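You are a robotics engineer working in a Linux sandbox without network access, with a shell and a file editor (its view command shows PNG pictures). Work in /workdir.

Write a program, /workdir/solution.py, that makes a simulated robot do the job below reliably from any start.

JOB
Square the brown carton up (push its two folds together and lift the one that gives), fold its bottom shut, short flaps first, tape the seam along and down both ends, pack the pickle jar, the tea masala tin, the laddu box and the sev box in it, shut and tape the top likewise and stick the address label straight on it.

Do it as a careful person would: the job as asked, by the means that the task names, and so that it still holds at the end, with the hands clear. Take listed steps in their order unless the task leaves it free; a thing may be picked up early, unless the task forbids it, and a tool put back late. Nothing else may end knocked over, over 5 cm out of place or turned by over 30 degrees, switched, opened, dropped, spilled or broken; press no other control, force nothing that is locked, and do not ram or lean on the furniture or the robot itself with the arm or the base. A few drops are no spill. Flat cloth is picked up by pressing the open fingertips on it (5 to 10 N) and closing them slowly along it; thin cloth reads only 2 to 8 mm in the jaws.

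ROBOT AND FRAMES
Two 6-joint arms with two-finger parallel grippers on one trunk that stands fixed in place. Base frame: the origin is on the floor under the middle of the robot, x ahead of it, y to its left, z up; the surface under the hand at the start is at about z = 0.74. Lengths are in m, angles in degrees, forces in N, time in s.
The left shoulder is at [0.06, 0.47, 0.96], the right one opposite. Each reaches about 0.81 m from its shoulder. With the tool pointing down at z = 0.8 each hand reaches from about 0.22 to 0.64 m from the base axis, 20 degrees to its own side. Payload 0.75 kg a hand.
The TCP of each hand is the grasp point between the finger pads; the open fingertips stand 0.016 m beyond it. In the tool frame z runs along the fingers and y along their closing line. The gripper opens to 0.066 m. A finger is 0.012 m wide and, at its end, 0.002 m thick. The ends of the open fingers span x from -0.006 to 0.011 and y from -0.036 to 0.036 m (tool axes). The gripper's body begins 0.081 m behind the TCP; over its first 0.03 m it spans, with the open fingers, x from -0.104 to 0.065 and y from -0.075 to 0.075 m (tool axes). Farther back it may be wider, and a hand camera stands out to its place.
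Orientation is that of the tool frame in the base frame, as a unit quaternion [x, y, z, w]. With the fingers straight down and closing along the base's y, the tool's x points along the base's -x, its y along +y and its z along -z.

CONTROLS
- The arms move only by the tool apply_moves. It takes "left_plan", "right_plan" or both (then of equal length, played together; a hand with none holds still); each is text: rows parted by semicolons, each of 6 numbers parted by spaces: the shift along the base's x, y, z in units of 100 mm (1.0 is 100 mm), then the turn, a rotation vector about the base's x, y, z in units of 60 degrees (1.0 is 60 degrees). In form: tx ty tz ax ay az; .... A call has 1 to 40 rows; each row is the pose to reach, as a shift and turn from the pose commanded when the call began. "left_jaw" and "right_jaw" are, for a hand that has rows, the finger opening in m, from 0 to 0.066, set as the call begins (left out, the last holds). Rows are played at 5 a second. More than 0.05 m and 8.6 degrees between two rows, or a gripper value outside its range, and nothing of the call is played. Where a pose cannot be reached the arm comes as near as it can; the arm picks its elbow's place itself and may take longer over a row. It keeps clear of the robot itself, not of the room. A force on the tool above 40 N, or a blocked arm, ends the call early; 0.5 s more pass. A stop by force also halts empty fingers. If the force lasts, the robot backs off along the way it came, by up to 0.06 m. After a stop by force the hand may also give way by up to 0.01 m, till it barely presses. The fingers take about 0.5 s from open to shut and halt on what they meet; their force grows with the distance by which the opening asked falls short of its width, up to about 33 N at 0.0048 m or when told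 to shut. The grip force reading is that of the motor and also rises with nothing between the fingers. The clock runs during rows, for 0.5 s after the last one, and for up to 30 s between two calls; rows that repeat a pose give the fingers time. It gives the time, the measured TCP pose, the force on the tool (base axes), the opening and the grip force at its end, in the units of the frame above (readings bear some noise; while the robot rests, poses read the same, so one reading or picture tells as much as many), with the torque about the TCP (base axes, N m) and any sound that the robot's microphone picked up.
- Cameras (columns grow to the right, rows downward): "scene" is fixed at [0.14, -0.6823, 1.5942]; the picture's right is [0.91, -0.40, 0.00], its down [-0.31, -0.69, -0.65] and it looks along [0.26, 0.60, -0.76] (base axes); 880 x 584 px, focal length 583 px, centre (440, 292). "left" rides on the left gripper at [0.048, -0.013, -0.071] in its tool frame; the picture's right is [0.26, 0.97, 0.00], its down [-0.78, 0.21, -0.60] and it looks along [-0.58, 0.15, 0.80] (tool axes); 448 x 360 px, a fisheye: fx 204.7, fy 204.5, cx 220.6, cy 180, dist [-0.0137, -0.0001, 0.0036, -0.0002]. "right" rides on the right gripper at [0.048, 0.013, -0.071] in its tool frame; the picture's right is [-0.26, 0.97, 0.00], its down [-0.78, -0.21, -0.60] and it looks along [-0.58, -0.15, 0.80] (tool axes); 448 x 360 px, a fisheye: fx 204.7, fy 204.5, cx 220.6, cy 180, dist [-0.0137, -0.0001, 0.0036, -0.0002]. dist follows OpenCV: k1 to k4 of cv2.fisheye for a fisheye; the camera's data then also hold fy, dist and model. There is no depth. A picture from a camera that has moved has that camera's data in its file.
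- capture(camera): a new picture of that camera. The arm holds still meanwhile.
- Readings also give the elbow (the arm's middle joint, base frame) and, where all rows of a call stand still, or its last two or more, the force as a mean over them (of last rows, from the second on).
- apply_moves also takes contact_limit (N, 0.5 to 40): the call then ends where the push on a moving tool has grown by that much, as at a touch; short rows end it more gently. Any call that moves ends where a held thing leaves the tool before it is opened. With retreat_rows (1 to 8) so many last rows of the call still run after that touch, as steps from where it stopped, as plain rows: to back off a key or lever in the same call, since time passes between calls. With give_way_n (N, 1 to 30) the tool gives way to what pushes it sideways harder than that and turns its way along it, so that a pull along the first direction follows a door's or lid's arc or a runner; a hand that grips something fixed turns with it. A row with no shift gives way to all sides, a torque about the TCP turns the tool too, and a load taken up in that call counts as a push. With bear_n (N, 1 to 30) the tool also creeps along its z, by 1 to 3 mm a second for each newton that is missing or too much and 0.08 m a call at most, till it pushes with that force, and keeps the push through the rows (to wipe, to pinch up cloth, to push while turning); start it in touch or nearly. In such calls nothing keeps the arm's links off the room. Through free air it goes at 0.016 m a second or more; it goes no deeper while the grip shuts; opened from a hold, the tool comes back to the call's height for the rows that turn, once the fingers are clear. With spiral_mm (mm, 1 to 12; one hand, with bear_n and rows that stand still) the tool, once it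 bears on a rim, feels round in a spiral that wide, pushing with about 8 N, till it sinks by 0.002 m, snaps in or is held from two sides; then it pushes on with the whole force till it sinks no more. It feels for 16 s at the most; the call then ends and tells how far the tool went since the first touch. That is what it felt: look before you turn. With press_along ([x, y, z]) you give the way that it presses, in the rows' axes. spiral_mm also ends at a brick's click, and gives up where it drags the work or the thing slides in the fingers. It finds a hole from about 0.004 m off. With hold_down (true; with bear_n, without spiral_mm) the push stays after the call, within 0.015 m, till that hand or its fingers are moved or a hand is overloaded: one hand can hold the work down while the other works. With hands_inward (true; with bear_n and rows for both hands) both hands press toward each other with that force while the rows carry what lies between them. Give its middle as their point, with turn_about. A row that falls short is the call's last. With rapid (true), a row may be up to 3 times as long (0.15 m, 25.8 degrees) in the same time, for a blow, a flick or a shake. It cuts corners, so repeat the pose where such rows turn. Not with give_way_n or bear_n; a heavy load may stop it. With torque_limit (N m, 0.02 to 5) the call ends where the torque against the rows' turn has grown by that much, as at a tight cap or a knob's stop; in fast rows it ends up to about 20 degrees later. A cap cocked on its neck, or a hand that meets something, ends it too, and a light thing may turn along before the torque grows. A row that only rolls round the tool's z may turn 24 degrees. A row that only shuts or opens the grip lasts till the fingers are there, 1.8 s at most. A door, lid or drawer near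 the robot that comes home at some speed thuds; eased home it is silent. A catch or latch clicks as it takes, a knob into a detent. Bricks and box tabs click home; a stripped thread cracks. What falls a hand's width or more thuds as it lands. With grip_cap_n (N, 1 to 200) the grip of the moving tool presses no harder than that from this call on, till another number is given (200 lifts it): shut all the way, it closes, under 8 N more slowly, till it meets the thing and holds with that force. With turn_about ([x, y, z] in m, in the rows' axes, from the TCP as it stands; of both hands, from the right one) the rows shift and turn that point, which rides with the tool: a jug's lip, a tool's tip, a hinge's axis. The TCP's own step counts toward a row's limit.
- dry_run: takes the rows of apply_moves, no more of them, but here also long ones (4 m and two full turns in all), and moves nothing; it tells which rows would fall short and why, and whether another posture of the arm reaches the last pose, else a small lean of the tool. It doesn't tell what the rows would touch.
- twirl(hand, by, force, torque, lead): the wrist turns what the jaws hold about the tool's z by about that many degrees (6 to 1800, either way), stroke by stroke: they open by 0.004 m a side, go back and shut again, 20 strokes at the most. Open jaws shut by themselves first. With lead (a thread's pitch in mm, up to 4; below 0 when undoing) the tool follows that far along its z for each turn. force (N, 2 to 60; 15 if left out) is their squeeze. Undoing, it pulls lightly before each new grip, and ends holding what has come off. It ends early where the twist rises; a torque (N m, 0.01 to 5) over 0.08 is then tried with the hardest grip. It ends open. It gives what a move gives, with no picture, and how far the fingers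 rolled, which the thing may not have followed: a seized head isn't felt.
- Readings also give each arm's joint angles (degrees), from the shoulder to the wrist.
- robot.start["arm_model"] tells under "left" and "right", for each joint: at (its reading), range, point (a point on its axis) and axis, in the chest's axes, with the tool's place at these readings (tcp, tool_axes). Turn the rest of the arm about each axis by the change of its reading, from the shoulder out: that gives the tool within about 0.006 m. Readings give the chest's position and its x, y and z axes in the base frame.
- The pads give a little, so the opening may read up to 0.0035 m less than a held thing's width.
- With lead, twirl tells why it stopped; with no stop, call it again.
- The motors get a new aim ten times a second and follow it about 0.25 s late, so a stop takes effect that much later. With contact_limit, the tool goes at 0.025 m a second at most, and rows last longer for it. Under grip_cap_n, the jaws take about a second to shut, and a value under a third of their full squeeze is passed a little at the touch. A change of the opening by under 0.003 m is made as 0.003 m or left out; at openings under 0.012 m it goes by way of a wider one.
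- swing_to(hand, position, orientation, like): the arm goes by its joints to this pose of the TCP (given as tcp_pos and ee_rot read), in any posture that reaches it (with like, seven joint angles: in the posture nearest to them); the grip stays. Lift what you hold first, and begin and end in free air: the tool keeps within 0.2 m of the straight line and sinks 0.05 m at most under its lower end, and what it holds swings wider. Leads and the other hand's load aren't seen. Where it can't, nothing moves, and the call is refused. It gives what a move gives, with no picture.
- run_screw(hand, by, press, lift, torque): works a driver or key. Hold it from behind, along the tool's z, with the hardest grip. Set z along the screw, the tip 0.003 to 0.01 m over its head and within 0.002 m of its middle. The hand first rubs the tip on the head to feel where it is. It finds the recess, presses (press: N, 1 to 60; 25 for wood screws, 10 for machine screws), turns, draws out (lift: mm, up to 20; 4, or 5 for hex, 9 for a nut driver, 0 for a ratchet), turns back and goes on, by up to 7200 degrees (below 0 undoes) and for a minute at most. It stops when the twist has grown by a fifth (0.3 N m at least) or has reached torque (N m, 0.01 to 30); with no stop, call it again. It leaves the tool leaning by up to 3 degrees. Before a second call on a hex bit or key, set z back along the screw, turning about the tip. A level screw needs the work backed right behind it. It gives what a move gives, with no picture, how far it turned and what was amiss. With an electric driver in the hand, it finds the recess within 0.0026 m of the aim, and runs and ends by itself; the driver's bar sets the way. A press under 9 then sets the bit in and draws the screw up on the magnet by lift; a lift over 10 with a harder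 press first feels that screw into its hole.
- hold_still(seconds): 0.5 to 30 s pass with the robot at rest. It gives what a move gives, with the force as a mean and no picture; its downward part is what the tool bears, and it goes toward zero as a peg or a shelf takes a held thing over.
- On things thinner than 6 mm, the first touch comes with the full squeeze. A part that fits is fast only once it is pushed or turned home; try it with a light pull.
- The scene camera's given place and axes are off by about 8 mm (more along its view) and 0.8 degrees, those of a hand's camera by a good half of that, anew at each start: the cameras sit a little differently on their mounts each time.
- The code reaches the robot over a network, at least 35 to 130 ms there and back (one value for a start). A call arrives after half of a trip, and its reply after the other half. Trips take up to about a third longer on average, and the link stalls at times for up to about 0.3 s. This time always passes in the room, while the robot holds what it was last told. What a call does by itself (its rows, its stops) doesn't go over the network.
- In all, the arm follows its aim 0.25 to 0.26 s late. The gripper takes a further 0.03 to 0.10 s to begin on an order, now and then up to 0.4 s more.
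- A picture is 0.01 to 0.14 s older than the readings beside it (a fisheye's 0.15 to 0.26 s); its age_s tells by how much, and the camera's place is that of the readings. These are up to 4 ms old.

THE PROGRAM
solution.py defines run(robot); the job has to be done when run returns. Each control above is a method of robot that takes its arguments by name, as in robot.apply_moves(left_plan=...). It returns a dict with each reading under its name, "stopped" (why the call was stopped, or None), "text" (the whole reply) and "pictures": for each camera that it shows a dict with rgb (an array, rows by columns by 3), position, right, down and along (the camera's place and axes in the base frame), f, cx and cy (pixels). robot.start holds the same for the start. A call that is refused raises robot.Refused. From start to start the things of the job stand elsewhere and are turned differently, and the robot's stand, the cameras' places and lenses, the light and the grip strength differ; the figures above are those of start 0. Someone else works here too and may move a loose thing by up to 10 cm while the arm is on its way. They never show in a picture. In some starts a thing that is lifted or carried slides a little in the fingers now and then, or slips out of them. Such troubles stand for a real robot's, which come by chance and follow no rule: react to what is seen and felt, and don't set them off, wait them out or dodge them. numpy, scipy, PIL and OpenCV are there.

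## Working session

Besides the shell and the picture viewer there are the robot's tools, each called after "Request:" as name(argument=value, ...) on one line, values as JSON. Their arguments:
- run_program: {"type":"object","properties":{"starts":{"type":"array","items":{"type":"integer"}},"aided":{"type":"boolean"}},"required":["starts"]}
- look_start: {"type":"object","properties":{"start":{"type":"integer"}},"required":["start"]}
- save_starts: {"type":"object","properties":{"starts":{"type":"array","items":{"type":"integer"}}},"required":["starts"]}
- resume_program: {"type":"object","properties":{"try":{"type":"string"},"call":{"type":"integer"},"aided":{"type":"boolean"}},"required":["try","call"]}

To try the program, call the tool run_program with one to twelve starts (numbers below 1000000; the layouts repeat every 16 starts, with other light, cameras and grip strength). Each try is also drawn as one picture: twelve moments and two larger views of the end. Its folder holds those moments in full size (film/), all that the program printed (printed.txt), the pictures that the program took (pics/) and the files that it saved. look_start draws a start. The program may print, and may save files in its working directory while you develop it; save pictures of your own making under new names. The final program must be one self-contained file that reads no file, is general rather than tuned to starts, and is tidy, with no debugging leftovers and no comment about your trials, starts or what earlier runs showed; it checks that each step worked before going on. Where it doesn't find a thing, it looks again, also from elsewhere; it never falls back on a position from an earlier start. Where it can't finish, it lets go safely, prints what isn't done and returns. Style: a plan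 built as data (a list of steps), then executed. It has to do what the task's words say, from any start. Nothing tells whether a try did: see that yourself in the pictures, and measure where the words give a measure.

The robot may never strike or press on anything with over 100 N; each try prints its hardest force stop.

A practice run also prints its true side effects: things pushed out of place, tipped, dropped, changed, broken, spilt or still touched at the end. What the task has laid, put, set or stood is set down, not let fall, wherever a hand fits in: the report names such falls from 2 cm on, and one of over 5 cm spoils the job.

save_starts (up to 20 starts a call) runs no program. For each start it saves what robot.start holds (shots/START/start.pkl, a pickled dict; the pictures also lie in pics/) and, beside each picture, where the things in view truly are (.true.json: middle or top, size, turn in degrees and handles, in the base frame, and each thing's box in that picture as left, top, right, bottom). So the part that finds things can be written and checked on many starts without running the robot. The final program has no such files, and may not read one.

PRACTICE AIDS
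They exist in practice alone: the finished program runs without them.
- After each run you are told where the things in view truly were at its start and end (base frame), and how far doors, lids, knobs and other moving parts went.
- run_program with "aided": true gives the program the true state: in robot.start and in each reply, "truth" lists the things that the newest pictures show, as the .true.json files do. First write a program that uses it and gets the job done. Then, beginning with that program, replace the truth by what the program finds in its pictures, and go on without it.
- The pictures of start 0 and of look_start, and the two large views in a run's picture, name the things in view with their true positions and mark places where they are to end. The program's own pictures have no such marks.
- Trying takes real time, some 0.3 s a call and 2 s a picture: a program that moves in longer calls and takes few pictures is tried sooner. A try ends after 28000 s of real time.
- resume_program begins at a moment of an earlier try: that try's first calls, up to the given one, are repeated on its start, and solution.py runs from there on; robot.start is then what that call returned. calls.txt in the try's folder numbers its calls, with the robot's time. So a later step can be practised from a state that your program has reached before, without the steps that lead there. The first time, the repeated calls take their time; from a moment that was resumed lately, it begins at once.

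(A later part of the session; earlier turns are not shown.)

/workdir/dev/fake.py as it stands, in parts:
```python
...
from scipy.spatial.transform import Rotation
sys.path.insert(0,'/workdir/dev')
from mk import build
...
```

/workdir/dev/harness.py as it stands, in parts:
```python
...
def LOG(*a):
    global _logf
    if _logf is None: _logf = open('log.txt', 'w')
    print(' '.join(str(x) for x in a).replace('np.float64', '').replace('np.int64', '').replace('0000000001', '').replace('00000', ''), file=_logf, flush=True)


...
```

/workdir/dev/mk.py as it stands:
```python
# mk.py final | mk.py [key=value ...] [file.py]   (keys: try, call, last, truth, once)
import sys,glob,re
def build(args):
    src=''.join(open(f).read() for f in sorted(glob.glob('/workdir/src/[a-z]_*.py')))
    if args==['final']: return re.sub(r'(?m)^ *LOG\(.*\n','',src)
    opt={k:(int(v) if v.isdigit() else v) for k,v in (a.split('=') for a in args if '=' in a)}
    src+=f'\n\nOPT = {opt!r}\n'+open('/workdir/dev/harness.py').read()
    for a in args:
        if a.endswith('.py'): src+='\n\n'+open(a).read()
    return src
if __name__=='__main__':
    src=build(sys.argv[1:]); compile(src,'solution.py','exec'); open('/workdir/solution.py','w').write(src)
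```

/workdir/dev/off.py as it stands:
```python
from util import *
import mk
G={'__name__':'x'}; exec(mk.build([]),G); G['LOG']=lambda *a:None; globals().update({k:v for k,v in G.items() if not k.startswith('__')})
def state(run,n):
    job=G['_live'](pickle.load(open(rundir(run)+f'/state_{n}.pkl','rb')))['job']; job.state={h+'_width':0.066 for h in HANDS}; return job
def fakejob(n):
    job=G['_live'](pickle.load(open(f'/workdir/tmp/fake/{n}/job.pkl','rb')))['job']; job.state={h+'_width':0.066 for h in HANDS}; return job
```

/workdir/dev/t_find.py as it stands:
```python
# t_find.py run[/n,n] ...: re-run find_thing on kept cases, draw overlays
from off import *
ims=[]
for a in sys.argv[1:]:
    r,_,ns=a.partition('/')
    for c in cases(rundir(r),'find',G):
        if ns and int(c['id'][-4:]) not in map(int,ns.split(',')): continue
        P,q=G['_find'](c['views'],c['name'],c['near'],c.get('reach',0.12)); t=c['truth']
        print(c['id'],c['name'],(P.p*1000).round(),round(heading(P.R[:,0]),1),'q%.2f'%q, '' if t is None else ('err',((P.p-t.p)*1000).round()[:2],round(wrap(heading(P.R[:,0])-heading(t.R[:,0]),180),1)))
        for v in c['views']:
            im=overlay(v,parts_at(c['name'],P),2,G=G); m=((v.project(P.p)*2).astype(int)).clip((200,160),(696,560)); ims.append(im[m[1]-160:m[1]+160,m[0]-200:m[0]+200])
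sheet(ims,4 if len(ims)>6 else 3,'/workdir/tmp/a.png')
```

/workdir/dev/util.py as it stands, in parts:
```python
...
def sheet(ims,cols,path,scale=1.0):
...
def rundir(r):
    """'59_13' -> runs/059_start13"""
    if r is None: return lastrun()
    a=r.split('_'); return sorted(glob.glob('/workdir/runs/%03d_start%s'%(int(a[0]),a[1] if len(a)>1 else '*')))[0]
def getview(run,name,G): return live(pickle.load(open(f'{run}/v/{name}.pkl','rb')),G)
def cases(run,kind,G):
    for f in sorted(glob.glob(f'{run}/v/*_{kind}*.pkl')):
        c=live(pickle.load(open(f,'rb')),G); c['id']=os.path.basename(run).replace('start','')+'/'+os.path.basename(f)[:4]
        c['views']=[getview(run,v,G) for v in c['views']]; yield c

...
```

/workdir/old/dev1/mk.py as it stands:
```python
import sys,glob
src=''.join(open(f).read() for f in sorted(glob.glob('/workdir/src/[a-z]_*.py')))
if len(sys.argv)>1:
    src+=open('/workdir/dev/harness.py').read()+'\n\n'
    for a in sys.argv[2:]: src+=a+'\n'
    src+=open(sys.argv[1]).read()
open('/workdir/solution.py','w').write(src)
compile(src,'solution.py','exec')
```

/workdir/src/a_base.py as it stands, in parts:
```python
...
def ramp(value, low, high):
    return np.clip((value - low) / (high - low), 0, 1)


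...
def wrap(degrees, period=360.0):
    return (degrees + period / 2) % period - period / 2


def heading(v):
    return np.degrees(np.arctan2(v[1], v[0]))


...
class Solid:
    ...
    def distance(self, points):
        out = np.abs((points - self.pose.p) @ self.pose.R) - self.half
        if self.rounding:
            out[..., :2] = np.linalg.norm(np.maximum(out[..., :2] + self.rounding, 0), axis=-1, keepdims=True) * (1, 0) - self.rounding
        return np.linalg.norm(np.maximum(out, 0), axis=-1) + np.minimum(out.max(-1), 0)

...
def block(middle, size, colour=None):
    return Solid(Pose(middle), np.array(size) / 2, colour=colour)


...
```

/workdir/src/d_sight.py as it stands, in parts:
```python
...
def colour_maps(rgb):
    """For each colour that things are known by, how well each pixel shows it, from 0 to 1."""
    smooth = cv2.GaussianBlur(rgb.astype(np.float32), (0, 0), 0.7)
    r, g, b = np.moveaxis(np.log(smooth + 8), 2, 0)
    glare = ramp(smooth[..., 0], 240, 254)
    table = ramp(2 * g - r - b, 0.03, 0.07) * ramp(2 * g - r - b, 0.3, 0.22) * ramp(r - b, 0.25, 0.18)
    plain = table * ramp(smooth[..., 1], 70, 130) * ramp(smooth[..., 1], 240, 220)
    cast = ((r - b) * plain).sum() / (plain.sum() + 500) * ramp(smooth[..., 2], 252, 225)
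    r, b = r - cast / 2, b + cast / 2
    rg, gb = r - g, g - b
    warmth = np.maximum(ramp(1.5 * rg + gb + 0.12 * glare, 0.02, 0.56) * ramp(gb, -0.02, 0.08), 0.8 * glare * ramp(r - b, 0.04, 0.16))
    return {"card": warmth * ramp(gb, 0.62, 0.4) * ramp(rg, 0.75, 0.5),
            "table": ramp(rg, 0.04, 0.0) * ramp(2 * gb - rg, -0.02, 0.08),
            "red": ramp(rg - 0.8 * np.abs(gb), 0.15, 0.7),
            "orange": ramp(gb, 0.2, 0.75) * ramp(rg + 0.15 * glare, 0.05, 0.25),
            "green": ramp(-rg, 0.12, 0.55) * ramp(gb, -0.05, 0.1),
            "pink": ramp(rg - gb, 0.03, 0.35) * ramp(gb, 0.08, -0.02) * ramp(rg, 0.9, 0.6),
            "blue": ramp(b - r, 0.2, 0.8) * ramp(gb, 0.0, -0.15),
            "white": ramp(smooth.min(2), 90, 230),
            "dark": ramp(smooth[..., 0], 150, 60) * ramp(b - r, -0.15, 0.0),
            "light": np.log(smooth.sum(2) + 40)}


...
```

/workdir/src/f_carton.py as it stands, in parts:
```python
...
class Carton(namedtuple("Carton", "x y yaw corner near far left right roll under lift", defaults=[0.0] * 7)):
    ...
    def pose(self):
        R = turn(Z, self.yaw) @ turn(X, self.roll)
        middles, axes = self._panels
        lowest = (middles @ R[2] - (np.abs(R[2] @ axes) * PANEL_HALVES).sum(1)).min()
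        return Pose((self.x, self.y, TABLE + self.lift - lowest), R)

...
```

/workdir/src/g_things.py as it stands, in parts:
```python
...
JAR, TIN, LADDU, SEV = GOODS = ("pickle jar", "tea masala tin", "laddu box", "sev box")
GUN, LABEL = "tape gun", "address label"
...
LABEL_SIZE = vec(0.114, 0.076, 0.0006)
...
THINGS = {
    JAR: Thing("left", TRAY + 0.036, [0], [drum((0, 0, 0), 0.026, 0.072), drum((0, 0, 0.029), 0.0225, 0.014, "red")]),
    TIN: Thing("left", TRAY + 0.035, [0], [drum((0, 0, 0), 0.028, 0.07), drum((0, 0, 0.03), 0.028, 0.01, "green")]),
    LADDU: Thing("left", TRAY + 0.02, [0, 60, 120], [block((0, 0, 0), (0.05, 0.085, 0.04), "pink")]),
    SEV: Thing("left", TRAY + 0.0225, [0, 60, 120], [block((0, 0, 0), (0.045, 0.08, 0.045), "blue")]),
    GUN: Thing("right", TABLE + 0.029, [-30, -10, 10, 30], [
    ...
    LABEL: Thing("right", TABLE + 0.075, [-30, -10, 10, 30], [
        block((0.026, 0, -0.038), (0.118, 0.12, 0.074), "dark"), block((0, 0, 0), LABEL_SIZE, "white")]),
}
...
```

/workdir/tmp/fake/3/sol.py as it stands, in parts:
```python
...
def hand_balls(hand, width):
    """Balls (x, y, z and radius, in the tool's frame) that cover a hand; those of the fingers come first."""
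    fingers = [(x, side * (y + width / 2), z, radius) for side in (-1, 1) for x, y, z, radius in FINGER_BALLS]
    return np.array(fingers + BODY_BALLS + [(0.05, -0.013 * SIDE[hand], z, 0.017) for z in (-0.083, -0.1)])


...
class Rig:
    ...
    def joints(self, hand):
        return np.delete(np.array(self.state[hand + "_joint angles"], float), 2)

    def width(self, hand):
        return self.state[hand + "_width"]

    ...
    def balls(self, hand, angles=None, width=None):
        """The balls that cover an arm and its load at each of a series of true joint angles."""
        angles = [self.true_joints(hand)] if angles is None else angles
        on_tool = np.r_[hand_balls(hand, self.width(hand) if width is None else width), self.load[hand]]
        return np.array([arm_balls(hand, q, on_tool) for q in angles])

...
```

View /workdir/tmp/a.png

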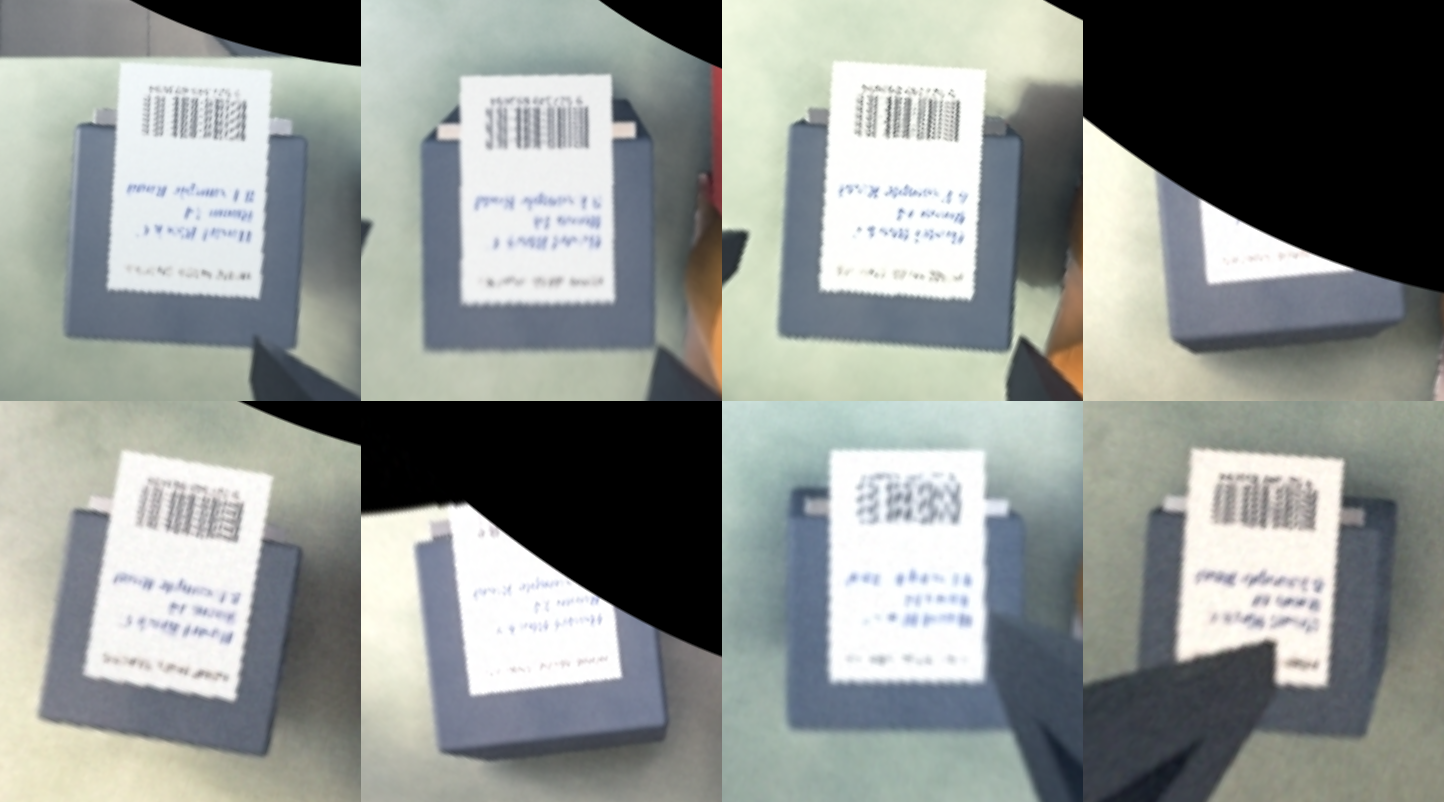

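```bash
cd /workdir/dev; cat > /tmp/e.py <<'EOF'
import sys,re; sys.path.insert(0,'/workdir/dev'); from ed import sub
sub('d_sight.py','''"white": ramp(smooth.min(2), 90, 230),
            "dark": ramp(smooth[..., 0], 150, 60) * ramp(b - r, -0.15, 0.0),''','''"white": ramp(smooth.min(2), 120, 225) * ramp(gb - rg, 0.09, 0.03),
            "slate": ramp(b - r, 0.03, 0.17) * ramp(gb - rg, 0.08, 0.03) * ramp(smooth[..., 0], 200, 140),''')
sub('g_things.py','''        block((0.026, 0, -0.038), (0.118, 0.12, 0.074), "dark"), block((0, 0, 0), LABEL_SIZE, "white")]),''',
'''        block((-0.03, 0, -0.004), (0.008, 0.1, 0.006)), block((0.0275, 0, -0.038), (0.107, 0.117, 0.074), "slate"),
        block((0, 0, 0), LABEL_SIZE, "white")]),''')
EOF
python3 /tmp/e.py; grep -n '"dark"\|THINGS\[LABEL\]\|\.parts' ../src/*.py; cat > t_fv.py <<'EOF'
# t_fv.py runs...: find_thing on all kept cases; summary per thing
from off import *
import multiprocessing as mp
cv2.setNumThreads(1)
def work(run):
    out=[]
    for c in cases(run,'find',G):
        t=c['truth']
        if t is None: continue
        near=c['near']
        if near is not None and c['name'] in (LABEL,GUN) and c.get('reach',0.12)==0: near=t
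        P,q=G['_find'](c['views'],c['name'],near,c.get('reach',0.12))
        e=np.r_[(P.p-t.p)[:2]*1000,0 if c['name'] in (JAR,TIN) else wrap(heading(P.R[:,0])-heading(t.R[:,0]),360 if c['name'] in (LABEL,GUN) else 180)]
        out.append((c['id'],c['name'],q,e,len(c['views'])))
    return out
runs=[r for a in sys.argv[1:] for r in sorted(glob.glob('/workdir/runs/%03d_start*'%int(a)))]
res=sum(mp.Pool(2).map(work,runs,1),[])
for name in THINGS:
    R=[r for r in res if r[1]==name]; ok=[np.hypot(*r[3][:2])<19 and abs(r[3][2])<4 for r in R]
    print(name,sum(ok),'right q',np.percentile([r[2] for r,o in zip(R,ok) if o],[0,10,50]).round(2),'wrong',[(r[0],round(r[2],2),r[3].round().tolist()) for r,o in zip(R,ok) if not o][:8])
    print('    low',[(r[0],round(r[2],2),r[4]) for r,o in zip(R,ok) if o and r[2]<0.45])
EOF
python3 t_fv.py 76 75 73 70 | sed 's/np.float64//g'
```

```text
../src/g_things.py:29:    return [part.placed(pose) for part in THINGS[name].parts]
../src/h_job.py:99:            target = near @ THINGS[name].parts[-1].pose.p
../src/m_pack.py:12:    half = THINGS[name].parts[0].half
../src/m_pack.py:28:    job.move(jaws={"left": 2 * THINGS[name].parts[0].half[0] + 0.007}, rest=3, grip_cap_n=200)
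../src/m_pack.py:42:    body = THINGS[name].parts[0]
../src/m_pack.py:166:        return [THINGS[LABEL].parts[-1].placed(pose(values))]
pickle jar 19 right q [0.69 0.72 0.86] wrong []
    low []
tea masala tin 19 right q [0.59 0.71 0.86] wrong []
    low []
laddu box 19 right q [0.7  0.85 0.9 ] wrong [('076_5/0319', (0.44), [-26.0, -9.0, -5.0]), ('076_5/0322', (0.38), [-20.0, 3.0, 1.0]), ('076_5/0326', (0.0), [465.0, 810.0, 45.0]), ('076_5/0328', (0.29), [-27.0, 4.0, -9.0]), ('076_5/0332', (0.0), [431.0, 856.0, 47.0]), ('076_5/0334', (0.29), [-13.0, 1.0, 8.0]), ('076_5/0338', (0.0), [438.0, 816.0, 45.0])]
    low []
sev box 16 right q [0.61 0.68 0.82] wrong [('076_13/0050', (0.63), [6.0, -5.0, 5.0]), ('076_13/0084', (0.6), [5.0, -4.0, 6.0]), ('076_13/0118', (0.53), [5.0, -4.0, 7.0]), ('073_1/0278', (0.0), [77.0, -591.0, -84.0]), ('073_1/0281', (0.0), [-229.0, -237.0, 58.0])]
    low []
tape gun 30 right q [0.65 0.71 0.8 ] wrong []
    low []
address label 45 right q [0.63 0.71 0.81] wrong [('076_5/0470', (0.22), [-40.0, -422.0, 37.0]), ('076_5/0474', (0.27), [-36.0, -420.0, 37.0]), ('076_5/0476', (0.15), [-73.0, -426.0, 38.0]), ('076_5/0480', (0.28), [-22.0, -418.0, 36.0]), ('076_5/0482', (0.23), [-32.0, -421.0, 37.0]), ('076_5/0486', (0.25), [-30.0, -418.0, 36.0]), ('076_5/0497', (0.25), [-44.0, -422.0, 37.0]), ('076_5/0501', (0.5), [-13.0, -419.0, 37.0])]
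    low []
```

```bash
cd /workdir; cat src/m_pack.py; V="mv\|vantage\|choose" W=190 dev/lg 76 5 | sed -n '/== 12/,$p' | cut -c1-190 | grep -v "track.*q0.[5-9]" | head -70
```

```text
# ---------------------------------------------------------------- packing

# Where each of the goods stands in the carton, the level of the floor there, and how it leans to keep a finger off the wall.
BERTHS = {JAR: (-0.059, 0.034, -0.042, 0), TIN: (-0.058, -0.033, -0.042, 0),
          LADDU: (0.069, 0.0, -0.042, -12), SEV: (0.009, 0.0, -0.046, 0)}


def berth(carton, name, about_face=0):
    x, y, floor, lean = BERTHS[name]
    half = THINGS[name].parts[0].half
    return carton.pose @ Pose((x, y, floor + half[2] + half[0] * abs(cos_sin(lean)[1])), turn(Y, lean) @ turn(Z, about_face))


def is_packed(job, name):
    return (np.abs(job.carton.pose.inv() @ job.places[name].p)[:2] < (LENGTH / 2, WIDTH / 2)).all()


def set_down(job, place):
    """Lowers what the left hand holds to a place, lets go of it and draws the hand out upward."""
    name, grip = job.held["left"]
    job.move(left=(place @ grip).shifted(0.02 * Z), speed=0.06)
    if job.pose("left").p[2] > (place @ grip).p[2] + 0.03:
        raise Failure(f"something is in the way of the {name}")
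    job.note_thing(name, place)
    job.move(left=(place @ grip).shifted(-0.001 * Z), speed=0.04, rest=1, free=False)
    job.move(jaws={"left": 2 * THINGS[name].parts[0].half[0] + 0.007}, rest=3, grip_cap_n=200)
    job.note_let_go("left")
    clear = (place @ grip).ahead(-0.03)
    job.move(left=[clear, clear.shifted(0.11 * Z)], speed=0.08, rest=2)


def put_back(job):
    name, grip = job.held["left"]
    job.travel(left=(job.places[name] @ grip).shifted(0.09 * Z), speed=0.2, rest=2)
    set_down(job, job.places[name])


def pack(job, name):
    """Takes one of the goods by its top and sets it down in the carton."""
    body = THINGS[name].parts[0]
    job.park("right")
    place = job.find(name)
    if is_packed(job, name):
        return

    def grip_at(pitch):
        return tool(vec(0, 0, body.half[2] - 0.014), turn(X, pitch) @ -Z, X).ahead(-0.016)

    def legs(hand, yaw, pitch, about_face):
        taken, packed = place @ Pose(R=turn(Z, yaw)) @ grip_at(pitch), berth(job.carton, name, about_face) @ grip_at(pitch)
        return [Leg([taken.shifted(0.08 * Z), taken], 0.066, ignore=(name,)),
                Leg([packed.shifted(0.13 * Z), packed], 2 * body.half[0] + 0.007, WALLS + GOODS)]
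    options = product(range(0, 360, 15) if body.rounding else (0, 180), range(-30, 31, 10), (0, 180))
    yaw, pitch, about_face = job.choose("left", options, legs, lambda yaw, pitch, about_face: 2e-4 * abs(pitch))
    grip = grip_at(pitch)
    taken = legs("left", yaw, pitch, about_face)[0].poses[-1]
    job.travel(left=taken.shifted(0.06 * Z), jaws={"left": 0.066}, rest=2)
    seen = job.confirm(name)
    taken = taken.shifted(seen.p - place.p) if body.rounding else seen @ place.inv() @ taken
    job.move(left=taken.shifted(0.025 * Z), speed=0.06, rest=1)
    job.move(left=taken, speed=0.05, rest=1)
    job.move(jaws={"left": 0.0}, rest=6, free=False, grip_cap_n=20)
    if job.width("left") < 0.03:
        raise Failure(f"the {name} was missed")
    job.places[name] = taken @ grip.inv()
    job.note_held("left", name, grip, np.array([(0, y, 0, 0.036) for y in ((0,) if body.rounding else (-0.02, 0.02))]))
    job.move(left=taken.shifted(0.09 * Z), speed=0.08)
    job.travel(left=(berth(job.carton, name, about_face) @ grip).shifted(0.12 * Z), speed=0.2, rest=2)
    job.confirm_carton("left")
    packed = berth(job.carton, name, about_face)
    job.move(left=(packed @ grip).shifted(0.1 * Z), speed=0.05, rest=1)
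    set_down(job, packed)
    job.confirm_carton("left")


def check_packing(job):
    """Looks into the carton, and packs what isn't in it after all."""
    for _ in range(3):
        job.look()
        views = [job.peek("left", job.carton.pose.p, heading(job.carton.pose.p - shoulder("left")), 80, 0.25)]
        fits = {name: find_thing(views, name, berth(job.carton, name)) for name in GOODS}
        missing = [name for name, (_, quality) in fits.items() if quality < 0.3]
        if not missing:
            return [job.solids.pop(name, None) for name in GOODS]
        for name in missing:
            pack(job, name)
    raise Failure("not all the goods are in the carton")


# ---------------------------------------------------------------- the label

LABEL_BALLS = np.array([(*(turn(Y, 43) @ vec(x, y, 0) - 0.057 * X), 0.02) for x in (0.04, 0.095) for y in (-0.02, 0.02)])


def label_grip(swing, dip, camera_up):
    """The tool's pose in the label's frame, with its pads on the end that stands out from the feeder."""
    R = turn(Y, dip)
    return tool(vec(-0.044, 0, 0), R @ turn(Z, swing) @ X, R @ Z * (swing if camera_up else -swing)).ahead(-0.016)


def label_spots(carton):
    """The places where the label lies straight on the carton's top."""
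    return [carton.top @ Pose((0, across, BOARD / 2), turn(Z, about_face)) for across in (-0.02, 0.02) for about_face in (0, 180)]


def laying(spot, grip):
    """The way of the hand that lays the hanging label down, free end first, without dragging it."""
    return [spot @ grip.shifted(vec(0.1 - np.sqrt(0.01 - height ** 2), 0, height)) for height in (0.07, 0.06, 0.05, 0.04, 0.03, 0.024)]


def take_label(job):
    """Pulls the label off its feeder, with a grip from which it can be laid on the carton."""
    place = job.find(LABEL)

    def legs(hand, spot, *form):
        grip = label_grip(*form)
        return [Leg([place @ grip.shifted(-0.035 * X), place @ grip], 0.03, [LABEL]), Leg(laying(spot, grip)[::5], 0.008, PANELS)]

    def cost(spot, swing, dip, camera_up):
        return 1e-4 * (abs(abs(swing) - 65) + abs(dip - 30)) + 0.008 * (not camera_up)
    options = product(label_spots(job.carton), [*range(-90, -29, 10), *range(30, 91, 10)], (25, 30, 40), (True, False))
    _, swing, dip, camera_up = job.choose("right", options, legs, cost)
    grip = label_grip(swing, dip, camera_up)
    job.travel(right=place @ grip.shifted(vec(-0.035, 0, 0.015)), jaws={"right": 0.066}, rest=2)
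    place = job.confirm(LABEL) if camera_up else place
    job.move(right=[place @ grip.shifted(-back * X) for back in (0.035, 0.017)], jaws={"right": 0.03}, speed=0.04, rest=1)
    job.move(right=place @ grip, speed=0.04, rest=1)
    job.move(jaws={"right": 0.0}, rest=4, free=False)
    job.note_held("right", LABEL, grip, LABEL_BALLS)
    job.move(right=[place @ grip.shifted(by) for by in (vec(-0.043, 0, 0.026), vec(-0.033, 0, 0.075), vec(-0.033, 0, 0.135))], speed=0.05)


def lay_label(job):
    """Lays the label on the carton; the left hand pins it there while the right one lets go."""
    grip = job.held["right"][1]
    spot, = job.choose("right", [[spot] for spot in label_spots(job.carton)],
                       lambda hand, spot: [Leg(laying(spot, grip)[::5], 0.008, ignore=PANELS)])
    way = laying(spot, grip)

    def pinning(heights, *form):
        return [tips_at(spot @ vec(0.04, 0, z), attitude(*form)) for z in heights]
    forms = attitudes(job.carton.top.R[:, 1], (10, 25, 40), (-40, -20, 0, 20, 40), range(0, 360, 30))
    pin = pinning((0.04, 0.008, -0.004), *job.choose("left", forms, lambda hand, *form: [Leg(pinning((0.04, 0.004), *form), 0.0, PANELS)],
                                                    beside=job.sweep("right", Leg(way[-1:], 0.008))))
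    job.travel(right=way[0].shifted(0.03 * Z), rest=2)
    job.note_let_go("right")
    job.move(right=way, speed=0.04, rest=1)
    job.travel(left=pin[0], jaws={"left": 0.0}, rest=1)
    job.move(left=pin[1], speed=0.05, rest=1)
    job.move(left=pin[2], speed=0.03, rest=2, free=False)
    loose = way[-1].shifted(0.003 * Z)
    job.move(right=loose, jaws={"right": 0.008}, rest=4, free=False)
    job.move(right=loose.shifted(-0.05 * spot.R[:, 0]), speed=0.03, free=False)
    job.move(right=job.goal("right").ahead(-0.05).shifted(0.04 * Z), jaws={"right": 0.05})
    job.move(left=pin[1::-1])


def label_on_carton(job):
    """Where the last look shows the label on the carton's top, or None."""
    def pose(values):
        return job.carton.top @ flat_pose(*values, BOARD / 2)

    def build(values):
        return [THINGS[LABEL].parts[-1].placed(pose(values))]
    rough = max((climb(lambda values: overlap(job.views, build(values)), (0, across, 0), (0.01, 0.01, 8)) for across in (-0.02, 0.02)),
                key=lambda result: result[1])[0]
    values, quality = fit_edges(job.views, build, rough, vec(0.005, 0.005, 4))
    LOG('  label', values, round(quality, 2))
    return pose(values) if quality > 0.35 and (np.abs(values[:2]) < (0.07, 0.05)).all() else None


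def stick_label(job):
    if job.holds(LABEL) or label_on_carton(job) is None:
        job.park("left")
        if not job.holds(LABEL):
            take_label(job)
        lay_label(job)
        job.look()
    if label_on_carton(job) is None:
        raise Failure("the label isn't on the carton")


def smooth_label(job):
    """Presses the label on from end to end, with a fingertip near each of its long edges."""
    spot = label_on_carton(job) or label_spots(job.carton)[0]

    def dabs(heights, *form):
        return [tips_at(spot @ vec(x, 0, z), attitude(*form)) for x in np.linspace(0.048, -0.048, 5) for z in heights]
    job.park("right")
    form = job.choose("left", attitudes(spot.R[:, 0], range(-40, 41, 10), [0], (0, 180)),
                      lambda hand, *form: [Leg(dabs([0.003], *form), 0.054, PANELS)], lambda azimuth, lean, *_: 1e-4 * abs(lean))
    way = dabs((0.012, -0.008, 0.012), *form)
    job.travel(left=way[0].shifted(0.02 * Z), jaws={"left": 0.054})
    job.move(left=way + [way[-1].shifted(0.03 * Z)], speed=0.04)
    job.look()
    spot = label_on_carton(job)
    if spot is None or abs(wrap(heading(spot.R[:, 0]) - job.carton.yaw, 180)) > 8:
        raise Failure("the label doesn't lie straight on the carton")
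== 12 pack the pickle jar [234] sim 521 real 706
  find [237] pickle jar [532. 221.] -37.2 q0.61 0.1s err [ 1. -5.] -25.2
  find [239] pickle jar [531. 221.] -53.2 q0.65 0.0s err [ 0. -5.] -41.2
== 13 pack the tea masala tin [251] sim 552 real 738
  find [253] tea masala tin [444. 253.] -1.0 q1.00 0.1s err [ 3. -6.] 25.0
  find [255] tea masala tin [444. 254.] -13.0 q0.95 0.0s err [ 3. -5.] 13.0
== 14 pack the laddu box [267] sim 578 real 766
  find [269] laddu box [571. 317.] 163.3 q0.98 0.1s err [ 4. -5.] 0.3
  find [271] laddu box [542. 266.] 163.5 q0.91 0.1s err [-0. -9.] 0.5
!! [271] attempt 0 Failure("the laddu box isn't where it was") [('pack', 1922), ('confirm', 1200)]
  (again)
  find [282] laddu box [546. 267.] 163.9 q0.96 0.1s err [ 4. -8.] 0.9
  find [284] laddu box [546. 269.] 163.7 q0.90 0.1s err [ 4. -6.] 0.7
  find [286] laddu box [542. 268.] 163.5 q0.92 0.0s err [-0. -7.] 0.5
  track [292] (380 -9 -89.2 th90.8 n-46 f-47 l-44 r-44 R0) q0.46 0.1s true (378 -4 -90.0 th90.4 n-47 f-46 l-45 r-47 R0)
== 15 pack the sev box [298] sim 634 real 833
  find [300] sev box [482. 349.] -16.4 q0.74 0.1s err [ 5. -7.] 0.6
  find [302] sev box [479. 355.] -16.9 q0.93 0.0s err [ 2. -1.] 0.1
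== 16 see that all is packed [314] sim 664 real 864
  find [319] pickle jar [411.  43.] 8.1 q0.67 0.1s err [-0. -3.] -61.9
  find [319] tea masala tin [340.  42.] 6.0 q0.84 0.1s err [-2. -4.] -17.0
  find [319] laddu box [355. -92.] 82.5 q0.27 0.1s err [-24.  -8.] -7.5
  find [319] sev box [376. -30.] 90.9 q0.83 0.1s err [-0. -5.] -0.1
  find [322] laddu box [359. -82.] 92.9 q0.25 0.1s err [-20.   2.] 2.9
  find [326] laddu box [844. 726.] 135.0 q0.00 0.4s err [465. 810.] 45.0
  find [328] laddu box [352. -81.] 90.5 q0.23 0.1s err [-27.   3.] 0.5
  find [332] laddu box [810. 772.] 136.8 q0.00 0.4s err [431. 856.] 46.8
  find [334] laddu box [360. -85.] 100.3 q0.23 0.1s err [-19.  -1.] 10.3
  find [338] laddu box [817. 732.] 135.0 q0.00 0.4s err [438. 816.] 45.0
!! [338] attempt 0 Failure("the laddu box can't be found") [('check_packing', 1950), ('pack', 1906), ('find', 1193)]
  (again)
  find [351] pickle jar [411.  42.] 22.4 q0.70 0.1s err [-0. -4.] -47.6
  find [351] tea masala tin [340.  42.] -8.0 q0.72 0.1s err [-2. -4.] -31.0
  find [351] laddu box [376. -89.] 91.2 q0.53 0.1s err [-3. -5.] 1.2
  find [351] sev box [375. -30.] 90.7 q0.83 0.1s err [-1. -5.] -0.3
== 17 raise the long flaps [351] sim 718 real 931
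== 18 raise the short flaps [358] sim 732 real 949
  track [365] (376 -16 -88.2 th90.3 n21 f0 l-3 r-4 R0) q0.45 0.4s true (376 -13 -88.4 th90.4 n-10 f-3 l-4 r-2 R0)
== 19 bring the carton to the tape gun for its top [365] sim 745 real 966
  station [  0.39  -0.07 -32.  ] 0.0141
== 20 fold the top's short flaps [375] sim 768 real 993
== 21 fold the top's long flaps [382] sim 787 real 1021
== 22 tape the top [399] sim 842 real 1108
  find [401] tape gun [ 590. -353.] -5.8 q0.82 0.2s err [ 5. -3.] 1.2
  find [403] tape gun [ 591. -352.] -6.0 q0.67 0.1s err [ 6. -1.] 1.0
  held [408] tape gun [-1. -0.  9. -1. -3. -0.] q0.77 true [-6.  2. 12.  0. -5. -0.]
  grip [ 0.6  0.1 -1.8  0.8 -2.1  0. ] 0.77 0.0216
  held [410] tape gun [ 0. -1.  2. -0. -1. -0.] q0.75 true [-6. -2.  2.  0. -2. -0.]
  grip [-0.2 -0.7 -1.8  1.  -1.6  0.5] 0.75 0.0216
  [414] heard rip, rip
  [415] heard rip, rip
  [419] heard rip, rip, rip
  [420] heard rip
  [421] heard rip, snap, rip
  [422] heard rip, snap
  held [427] tape gun [  1.  -9. -15.  -2.   5.  -3.] q0.78 true [ -3.  -5. -13.  -0.   4.  -2.]
  grip [-3.  -1.  -2.6  2.7 -6.5  3.4] 0.78 0.0221
  find [432] tape gun [ 591. -359.] -7.9 q0.78 0.2s err [ 5. -3.] 0.1
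  tape [0.48 0.49 0.48 0.53 0.52 0.55 0.53 0.51 0.52 0.49 0.47 0.41 0.47 0.54 0.46 0.48 0.46 0.43]
== 23 stick the label on [439] sim 945 real 1247
  label [ -0.0396  -0.0849 -41.2393] 0.06
  find [442] address label [ 384. -459.] 6.2 q0.39 0.2s err [ 1. -0.] 0.2
  find [446] address label [ 393. -460.] 6.3 q0.38 0.7s err [10. -1.] 0.3
  find [448] address label [ 386. -457.] 6.8 q0.55 0.0s err [3. 2.] 0.8
  [459] stopped: stopped in row 3 (right hand): the force on the tool passed its limit at 51 N (the readings are from after the stop); the commanded pose is now the measured one
!! [459] attempt 0 Failure('a move was stopped in row 3 (right hand): the force on the tool passed its limit at 51 N (the readings are from after the stop)') [('stick_label', 2041), ('lay_la
  (again)
  label [ -0.0721  -0.0566 -48.3116] 0.08
  find [470] address label [ 335. -462.] -55.0 q0.04 0.2s err [ -63. -421.] -24.0
  find [474] address label [ 414. -478.] 88.1 q0.15 0.7s err [  16. -437.] -60.9
```

```bash
cd /workdir; V="vantage" W=190 dev/lg 76 5 | sed -n '/== 23/,$p' | grep -v "find\|track" | head -32; cd dev; python3 t_find.py 76_5/319,322 | grep laddu;  python3 - <<'EOF'
from off import *
ims=[Image.open('/workdir/tmp/a.png')]
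import glob
fs=sorted(glob.glob(rundir('76_5')+'/v/*.pkl'))
vs=[f for f in fs if 448<=int(os.path.basename(f)[:4])<=469 and f[:-4].split('_')[-1] in('left','right')]
print([os.path.basename(f) for f in vs])
sheet([getview(rundir('76_5'),os.path.basename(f)[:-4],G).rgb for f in vs]+[getview(rundir('76_5'),n,G).rgb for n in ('0319_left','0322_left','0351_left')],3,'/workdir/tmp/a.png',1.2)
EOF
```

```text
== 23 stick the label on [439] sim 945 real 1247
  label [ -0.0396  -0.0849 -41.2393] 0.06
   mv 440 ('l', [-2, -1, 4, 1, -1, 0], [2, -2, 2])
   mv 441 ('r', [-3, 3, 9, 0, 0, 1], [4, 0, 0])
   mv 443 ('r', [2, -1, 1, 0, 0, 0], [0, 1, -2])
   mv 445 ('r', [6, 0, -7, 0, 1, 0], [-5, -1, -2])
  choose take_label right 0.0164 (<<run_path>.Pose object at 0x7f53eaed7470>, 60, 30, True) 
   mv 447 ('r', [-6, 6, 9, 0, 0, -2], [2, -1, 2])
   mv 449 ('r', [3, -2, -2, 0, 0, 0], [-1, 1, 2])
   mv 450 ('r', [-2, 1, 0, 1, 1, 0], [-2, 1, -1])
   mv 451 ('r', [3, 0, 11, 0, -2, 1], [-4, 2, 20])
   mv 452 ('r', [2, -2, 2, -1, 0, 0], [0, 1, -2])
  choose lay_label right 0.017 [<<run_path>.Pose object at 0x7f53eadfee70>] 
  choose lay_label left 0.0145 ((58.48689566323136), 25, 20, 180) 
   mv 454 ('r', [-2, -3, -7, -1, 0, 0], [0, 1, 2])
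   mv 455 ('r', [11, 2, 30, 3, -2, -1], [-4, -17, 27])
   mv 456 ('l', [1, 2, -13, 1, 1, 0], [-5, 6, 0])
   mv 457 ('l', [0, -1, -1, 0, 0, 0], [5, -4, 3])
   mv 458 ('l', [2, -3, 9, -1, -1, 0], [7, -6, 10])
  [459] stopped: stopped in row 3 (right hand): the force on the tool passed its limit at 51 N (the readings are from after the stop); the commanded pose is now the measured one
!! [459] attempt 0 Failure('a move was stopped in row 3 (right hand): the force on the tool passed its limit at 51 N (the readings are from after the stop)') [('stick_label', 2041), ('lay_la
  (again)
   mv 461 ('l', [2, 0, 3, 0, 0, 0], [4, -3, 4]) ('r', [0, 0, 0, 0, 0, 0], [1, 0, 1])
   mv 462 ('l', [7, -3, 18, -1, 0, 1], [0, 0, -2]) ('r', [1, -1, 1, 0, 0, 0], [1, 3, -3])
   mv 463 ('l', [-2, -1, 9, 2, 0, -1], [3, 0, 1])
   mv 464 ('r', [-1, 2, 5, 0, 1, 0], [0, 0, -2])
   mv 465 ('l', [-3, 2, -8, 1, 1, 0], [-3, 3, -1]) ('r', [0, 0, -2, 0, 0, 0], [-1, -2, 0])
  label [ -0.0721  -0.0566 -48.3116] 0.08
   mv 468 ('l', [7, -3, 6, 0, -1, 0], [3, 0, 0])
   mv 469 ('r', [-4, -1, 4, 0, 0, 0], [3, 0, 0])
   mv 471 ('r', [3, 3, 2, 0, -1, 0], [-2, -1, -1])
   mv 473 ('r', [-2, -3, -12, 0, 1, 0], [-6, 0, -1])
076_5/0319 laddu box [353. -93. 764.] 84.6 q0.44 ('err', array([-26.,  -9.]), np.float64(-5.4))
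076_5/0322 laddu box [359. -81. 764.] 91.3 q0.38 ('err', array([-20.,   3.]), np.float64(1.3))
['0448_right.pkl', '0466_left.pkl', '0467_right.pkl']
```

View /workdir/tmp/a.png

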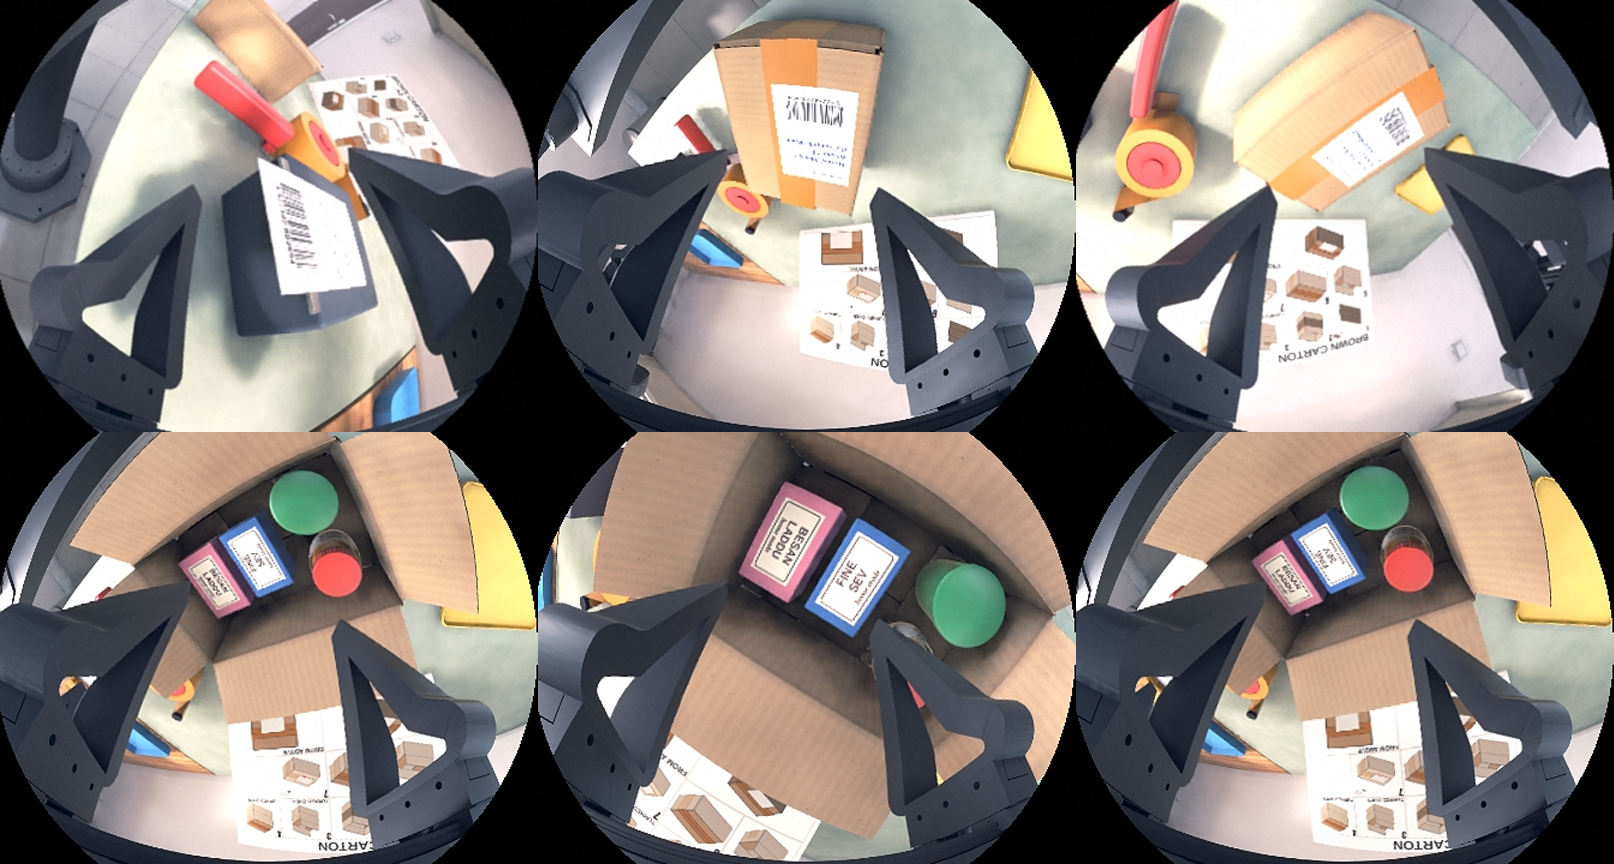

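```bash
cd /workdir/dev; cat >> off.py <<'EOF'
def logged(run):
    f=open(rundir(run)+'/log.pkl','rb'); out={}
    while True:
        try: e=pickle.load(f)
        except EOFError: return out
        out[e['n']]=e
def contacts(job,hand,k=4):
    q=job.joints(hand)+job.errors[hand].values[:6]; b=job.balls(hand,[q])[0]; out=[]
    for name,solids in job.solids.items():
        for s in solids:
            d=s.distance(b[:,:3])-b[:,3]; out.append((round(d.min()*1000),name,int(d.argmin())))
    return sorted(out)[:k]
EOF
python3 - <<'EOF'
from off import *
job=state('76_5',439); L=logged('76_5')
for n in (450,451,454,455,458,459):
    job.state=L[n]['state']; P=job.pose('right'); print(n,P.p.round(4),P.R[:,2].round(2),P.R[:,0].round(2),job.width('right'),contacts(job,'right'),job.joints('right'))
print(L[455]['reply']['text'][:600])
print(hand_balls('right',0).round(3)[[18,19,22,23,27,28,29,30,31,32,33,34,35,36,37]])
EOF
```

```text
450 [ 0.3351 -0.476   0.813 ] [ 0.32  0.91 -0.24] [-0.8   0.4   0.45] 0.0299 [(8, 'address label', 0), (18, 'address label', 10), (24, 'table', 18), (55, 'trunk', 30)] [-42.1  38.5 131.6  66.9  80.1 -53.2]
451 [ 0.3386 -0.4761  0.8243] [ 0.32  0.92 -0.23] [-0.82  0.39  0.41] 0.0012 [(1, 'address label', 2), (18, 'address label', 1), (33, 'table', 18), (61, 'trunk', 30)] [-41.8  36.9 131.5  67.1  81.8 -54.1]
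454 [ 0.3763 -0.0586  0.937 ] [ 0.82  0.5  -0.27] [-0.37  0.83  0.42] 0.0 [(52, 'near flap', 18), (53, 'near', 18), (57, 'left flap', 18), (60, 'left', 18)] [  63.7   19.6  120.8 -130.3   44.3  -93.4]
455 [ 0.3674 -0.0394  0.8975] [ 0.84  0.5  -0.19] [-0.38  0.81  0.46] 0.0 [(3, 'near flap', 18), (5, 'near', 18), (7, 'left flap', 18), (9, 'left', 18)] [  66.8   29.7  118.2 -133.6   55.1  -84.1]
458 [ 0.3676 -0.0386  0.8974] [ 0.84  0.51 -0.19] [-0.38  0.8   0.46] 0.0 [(3, 'near flap', 18), (4, 'near', 18), (7, 'left flap', 18), (8, 'left', 18)] [  66.9   29.8  118.1 -133.6   55.2  -84.1]
459 [ 0.3675 -0.0384  0.898 ] [ 0.84  0.51 -0.19] [-0.39  0.8   0.46] 0.008 [(2, 'near flap', 18), (4, 'near', 18), (7, 'left flap', 18), (8, 'left', 18)] [  66.7   29.8  118.2 -134.3   55.2  -83.5]
time_s: 986.1
left_tcp_pos: [0.3234, 0.433, 1.0235]
left_ee_rot: [0.018, 1.0, 0.009, -0.004]
left_ft_force: [0.5, -0.8, 0.0]
left_torque: [0.0, -0.01, -0.01]
left_width: 0.066
left_grip_force: 0.0
left_joint angles: [8.7, -16.7, 0.0, 114.6, -0.9, 82.7, 6.7]
left_elbow: [0.0309, 0.4741, 1.2638]
right_tcp_pos: [0.3722, -0.0423, 0.8999]
right_ee_rot: [0.542, 0.547, 0.614, 0.173]
right_ft_force: [-4.3, -16.8, 27.3]
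right_torque: [-1.58, 2.45, 1.18]
right_width: 0.0
right_grip_force: 32.9
right_joint angles: [66.8, 29.7, 0.0, 118.2, -133.6, 55.1, -84.1]
right_elbow: [0.1391, -0.2861, 1.1913]
right 
[[-0.012 -0.058 -0.098  0.018]
 [-0.012 -0.03  -0.098  0.018]
 [-0.012  0.058 -0.098  0.018]
 [ 0.012 -0.058 -0.098  0.018]
 [ 0.012  0.058 -0.098  0.018]
 [ 0.     0.    -0.125  0.035]
 [ 0.     0.    -0.16   0.037]
 [ 0.     0.    -0.2    0.044]
 [-0.045  0.    -0.125  0.02 ]
 [-0.081 -0.008 -0.104  0.023]
 [-0.081 -0.008 -0.135  0.023]
 [-0.081  0.008 -0.104  0.023]
 [-0.081  0.008 -0.135  0.023]
 [ 0.05   0.013 -0.083  0.017]
 [ 0.05   0.013 -0.1    0.017]]
```

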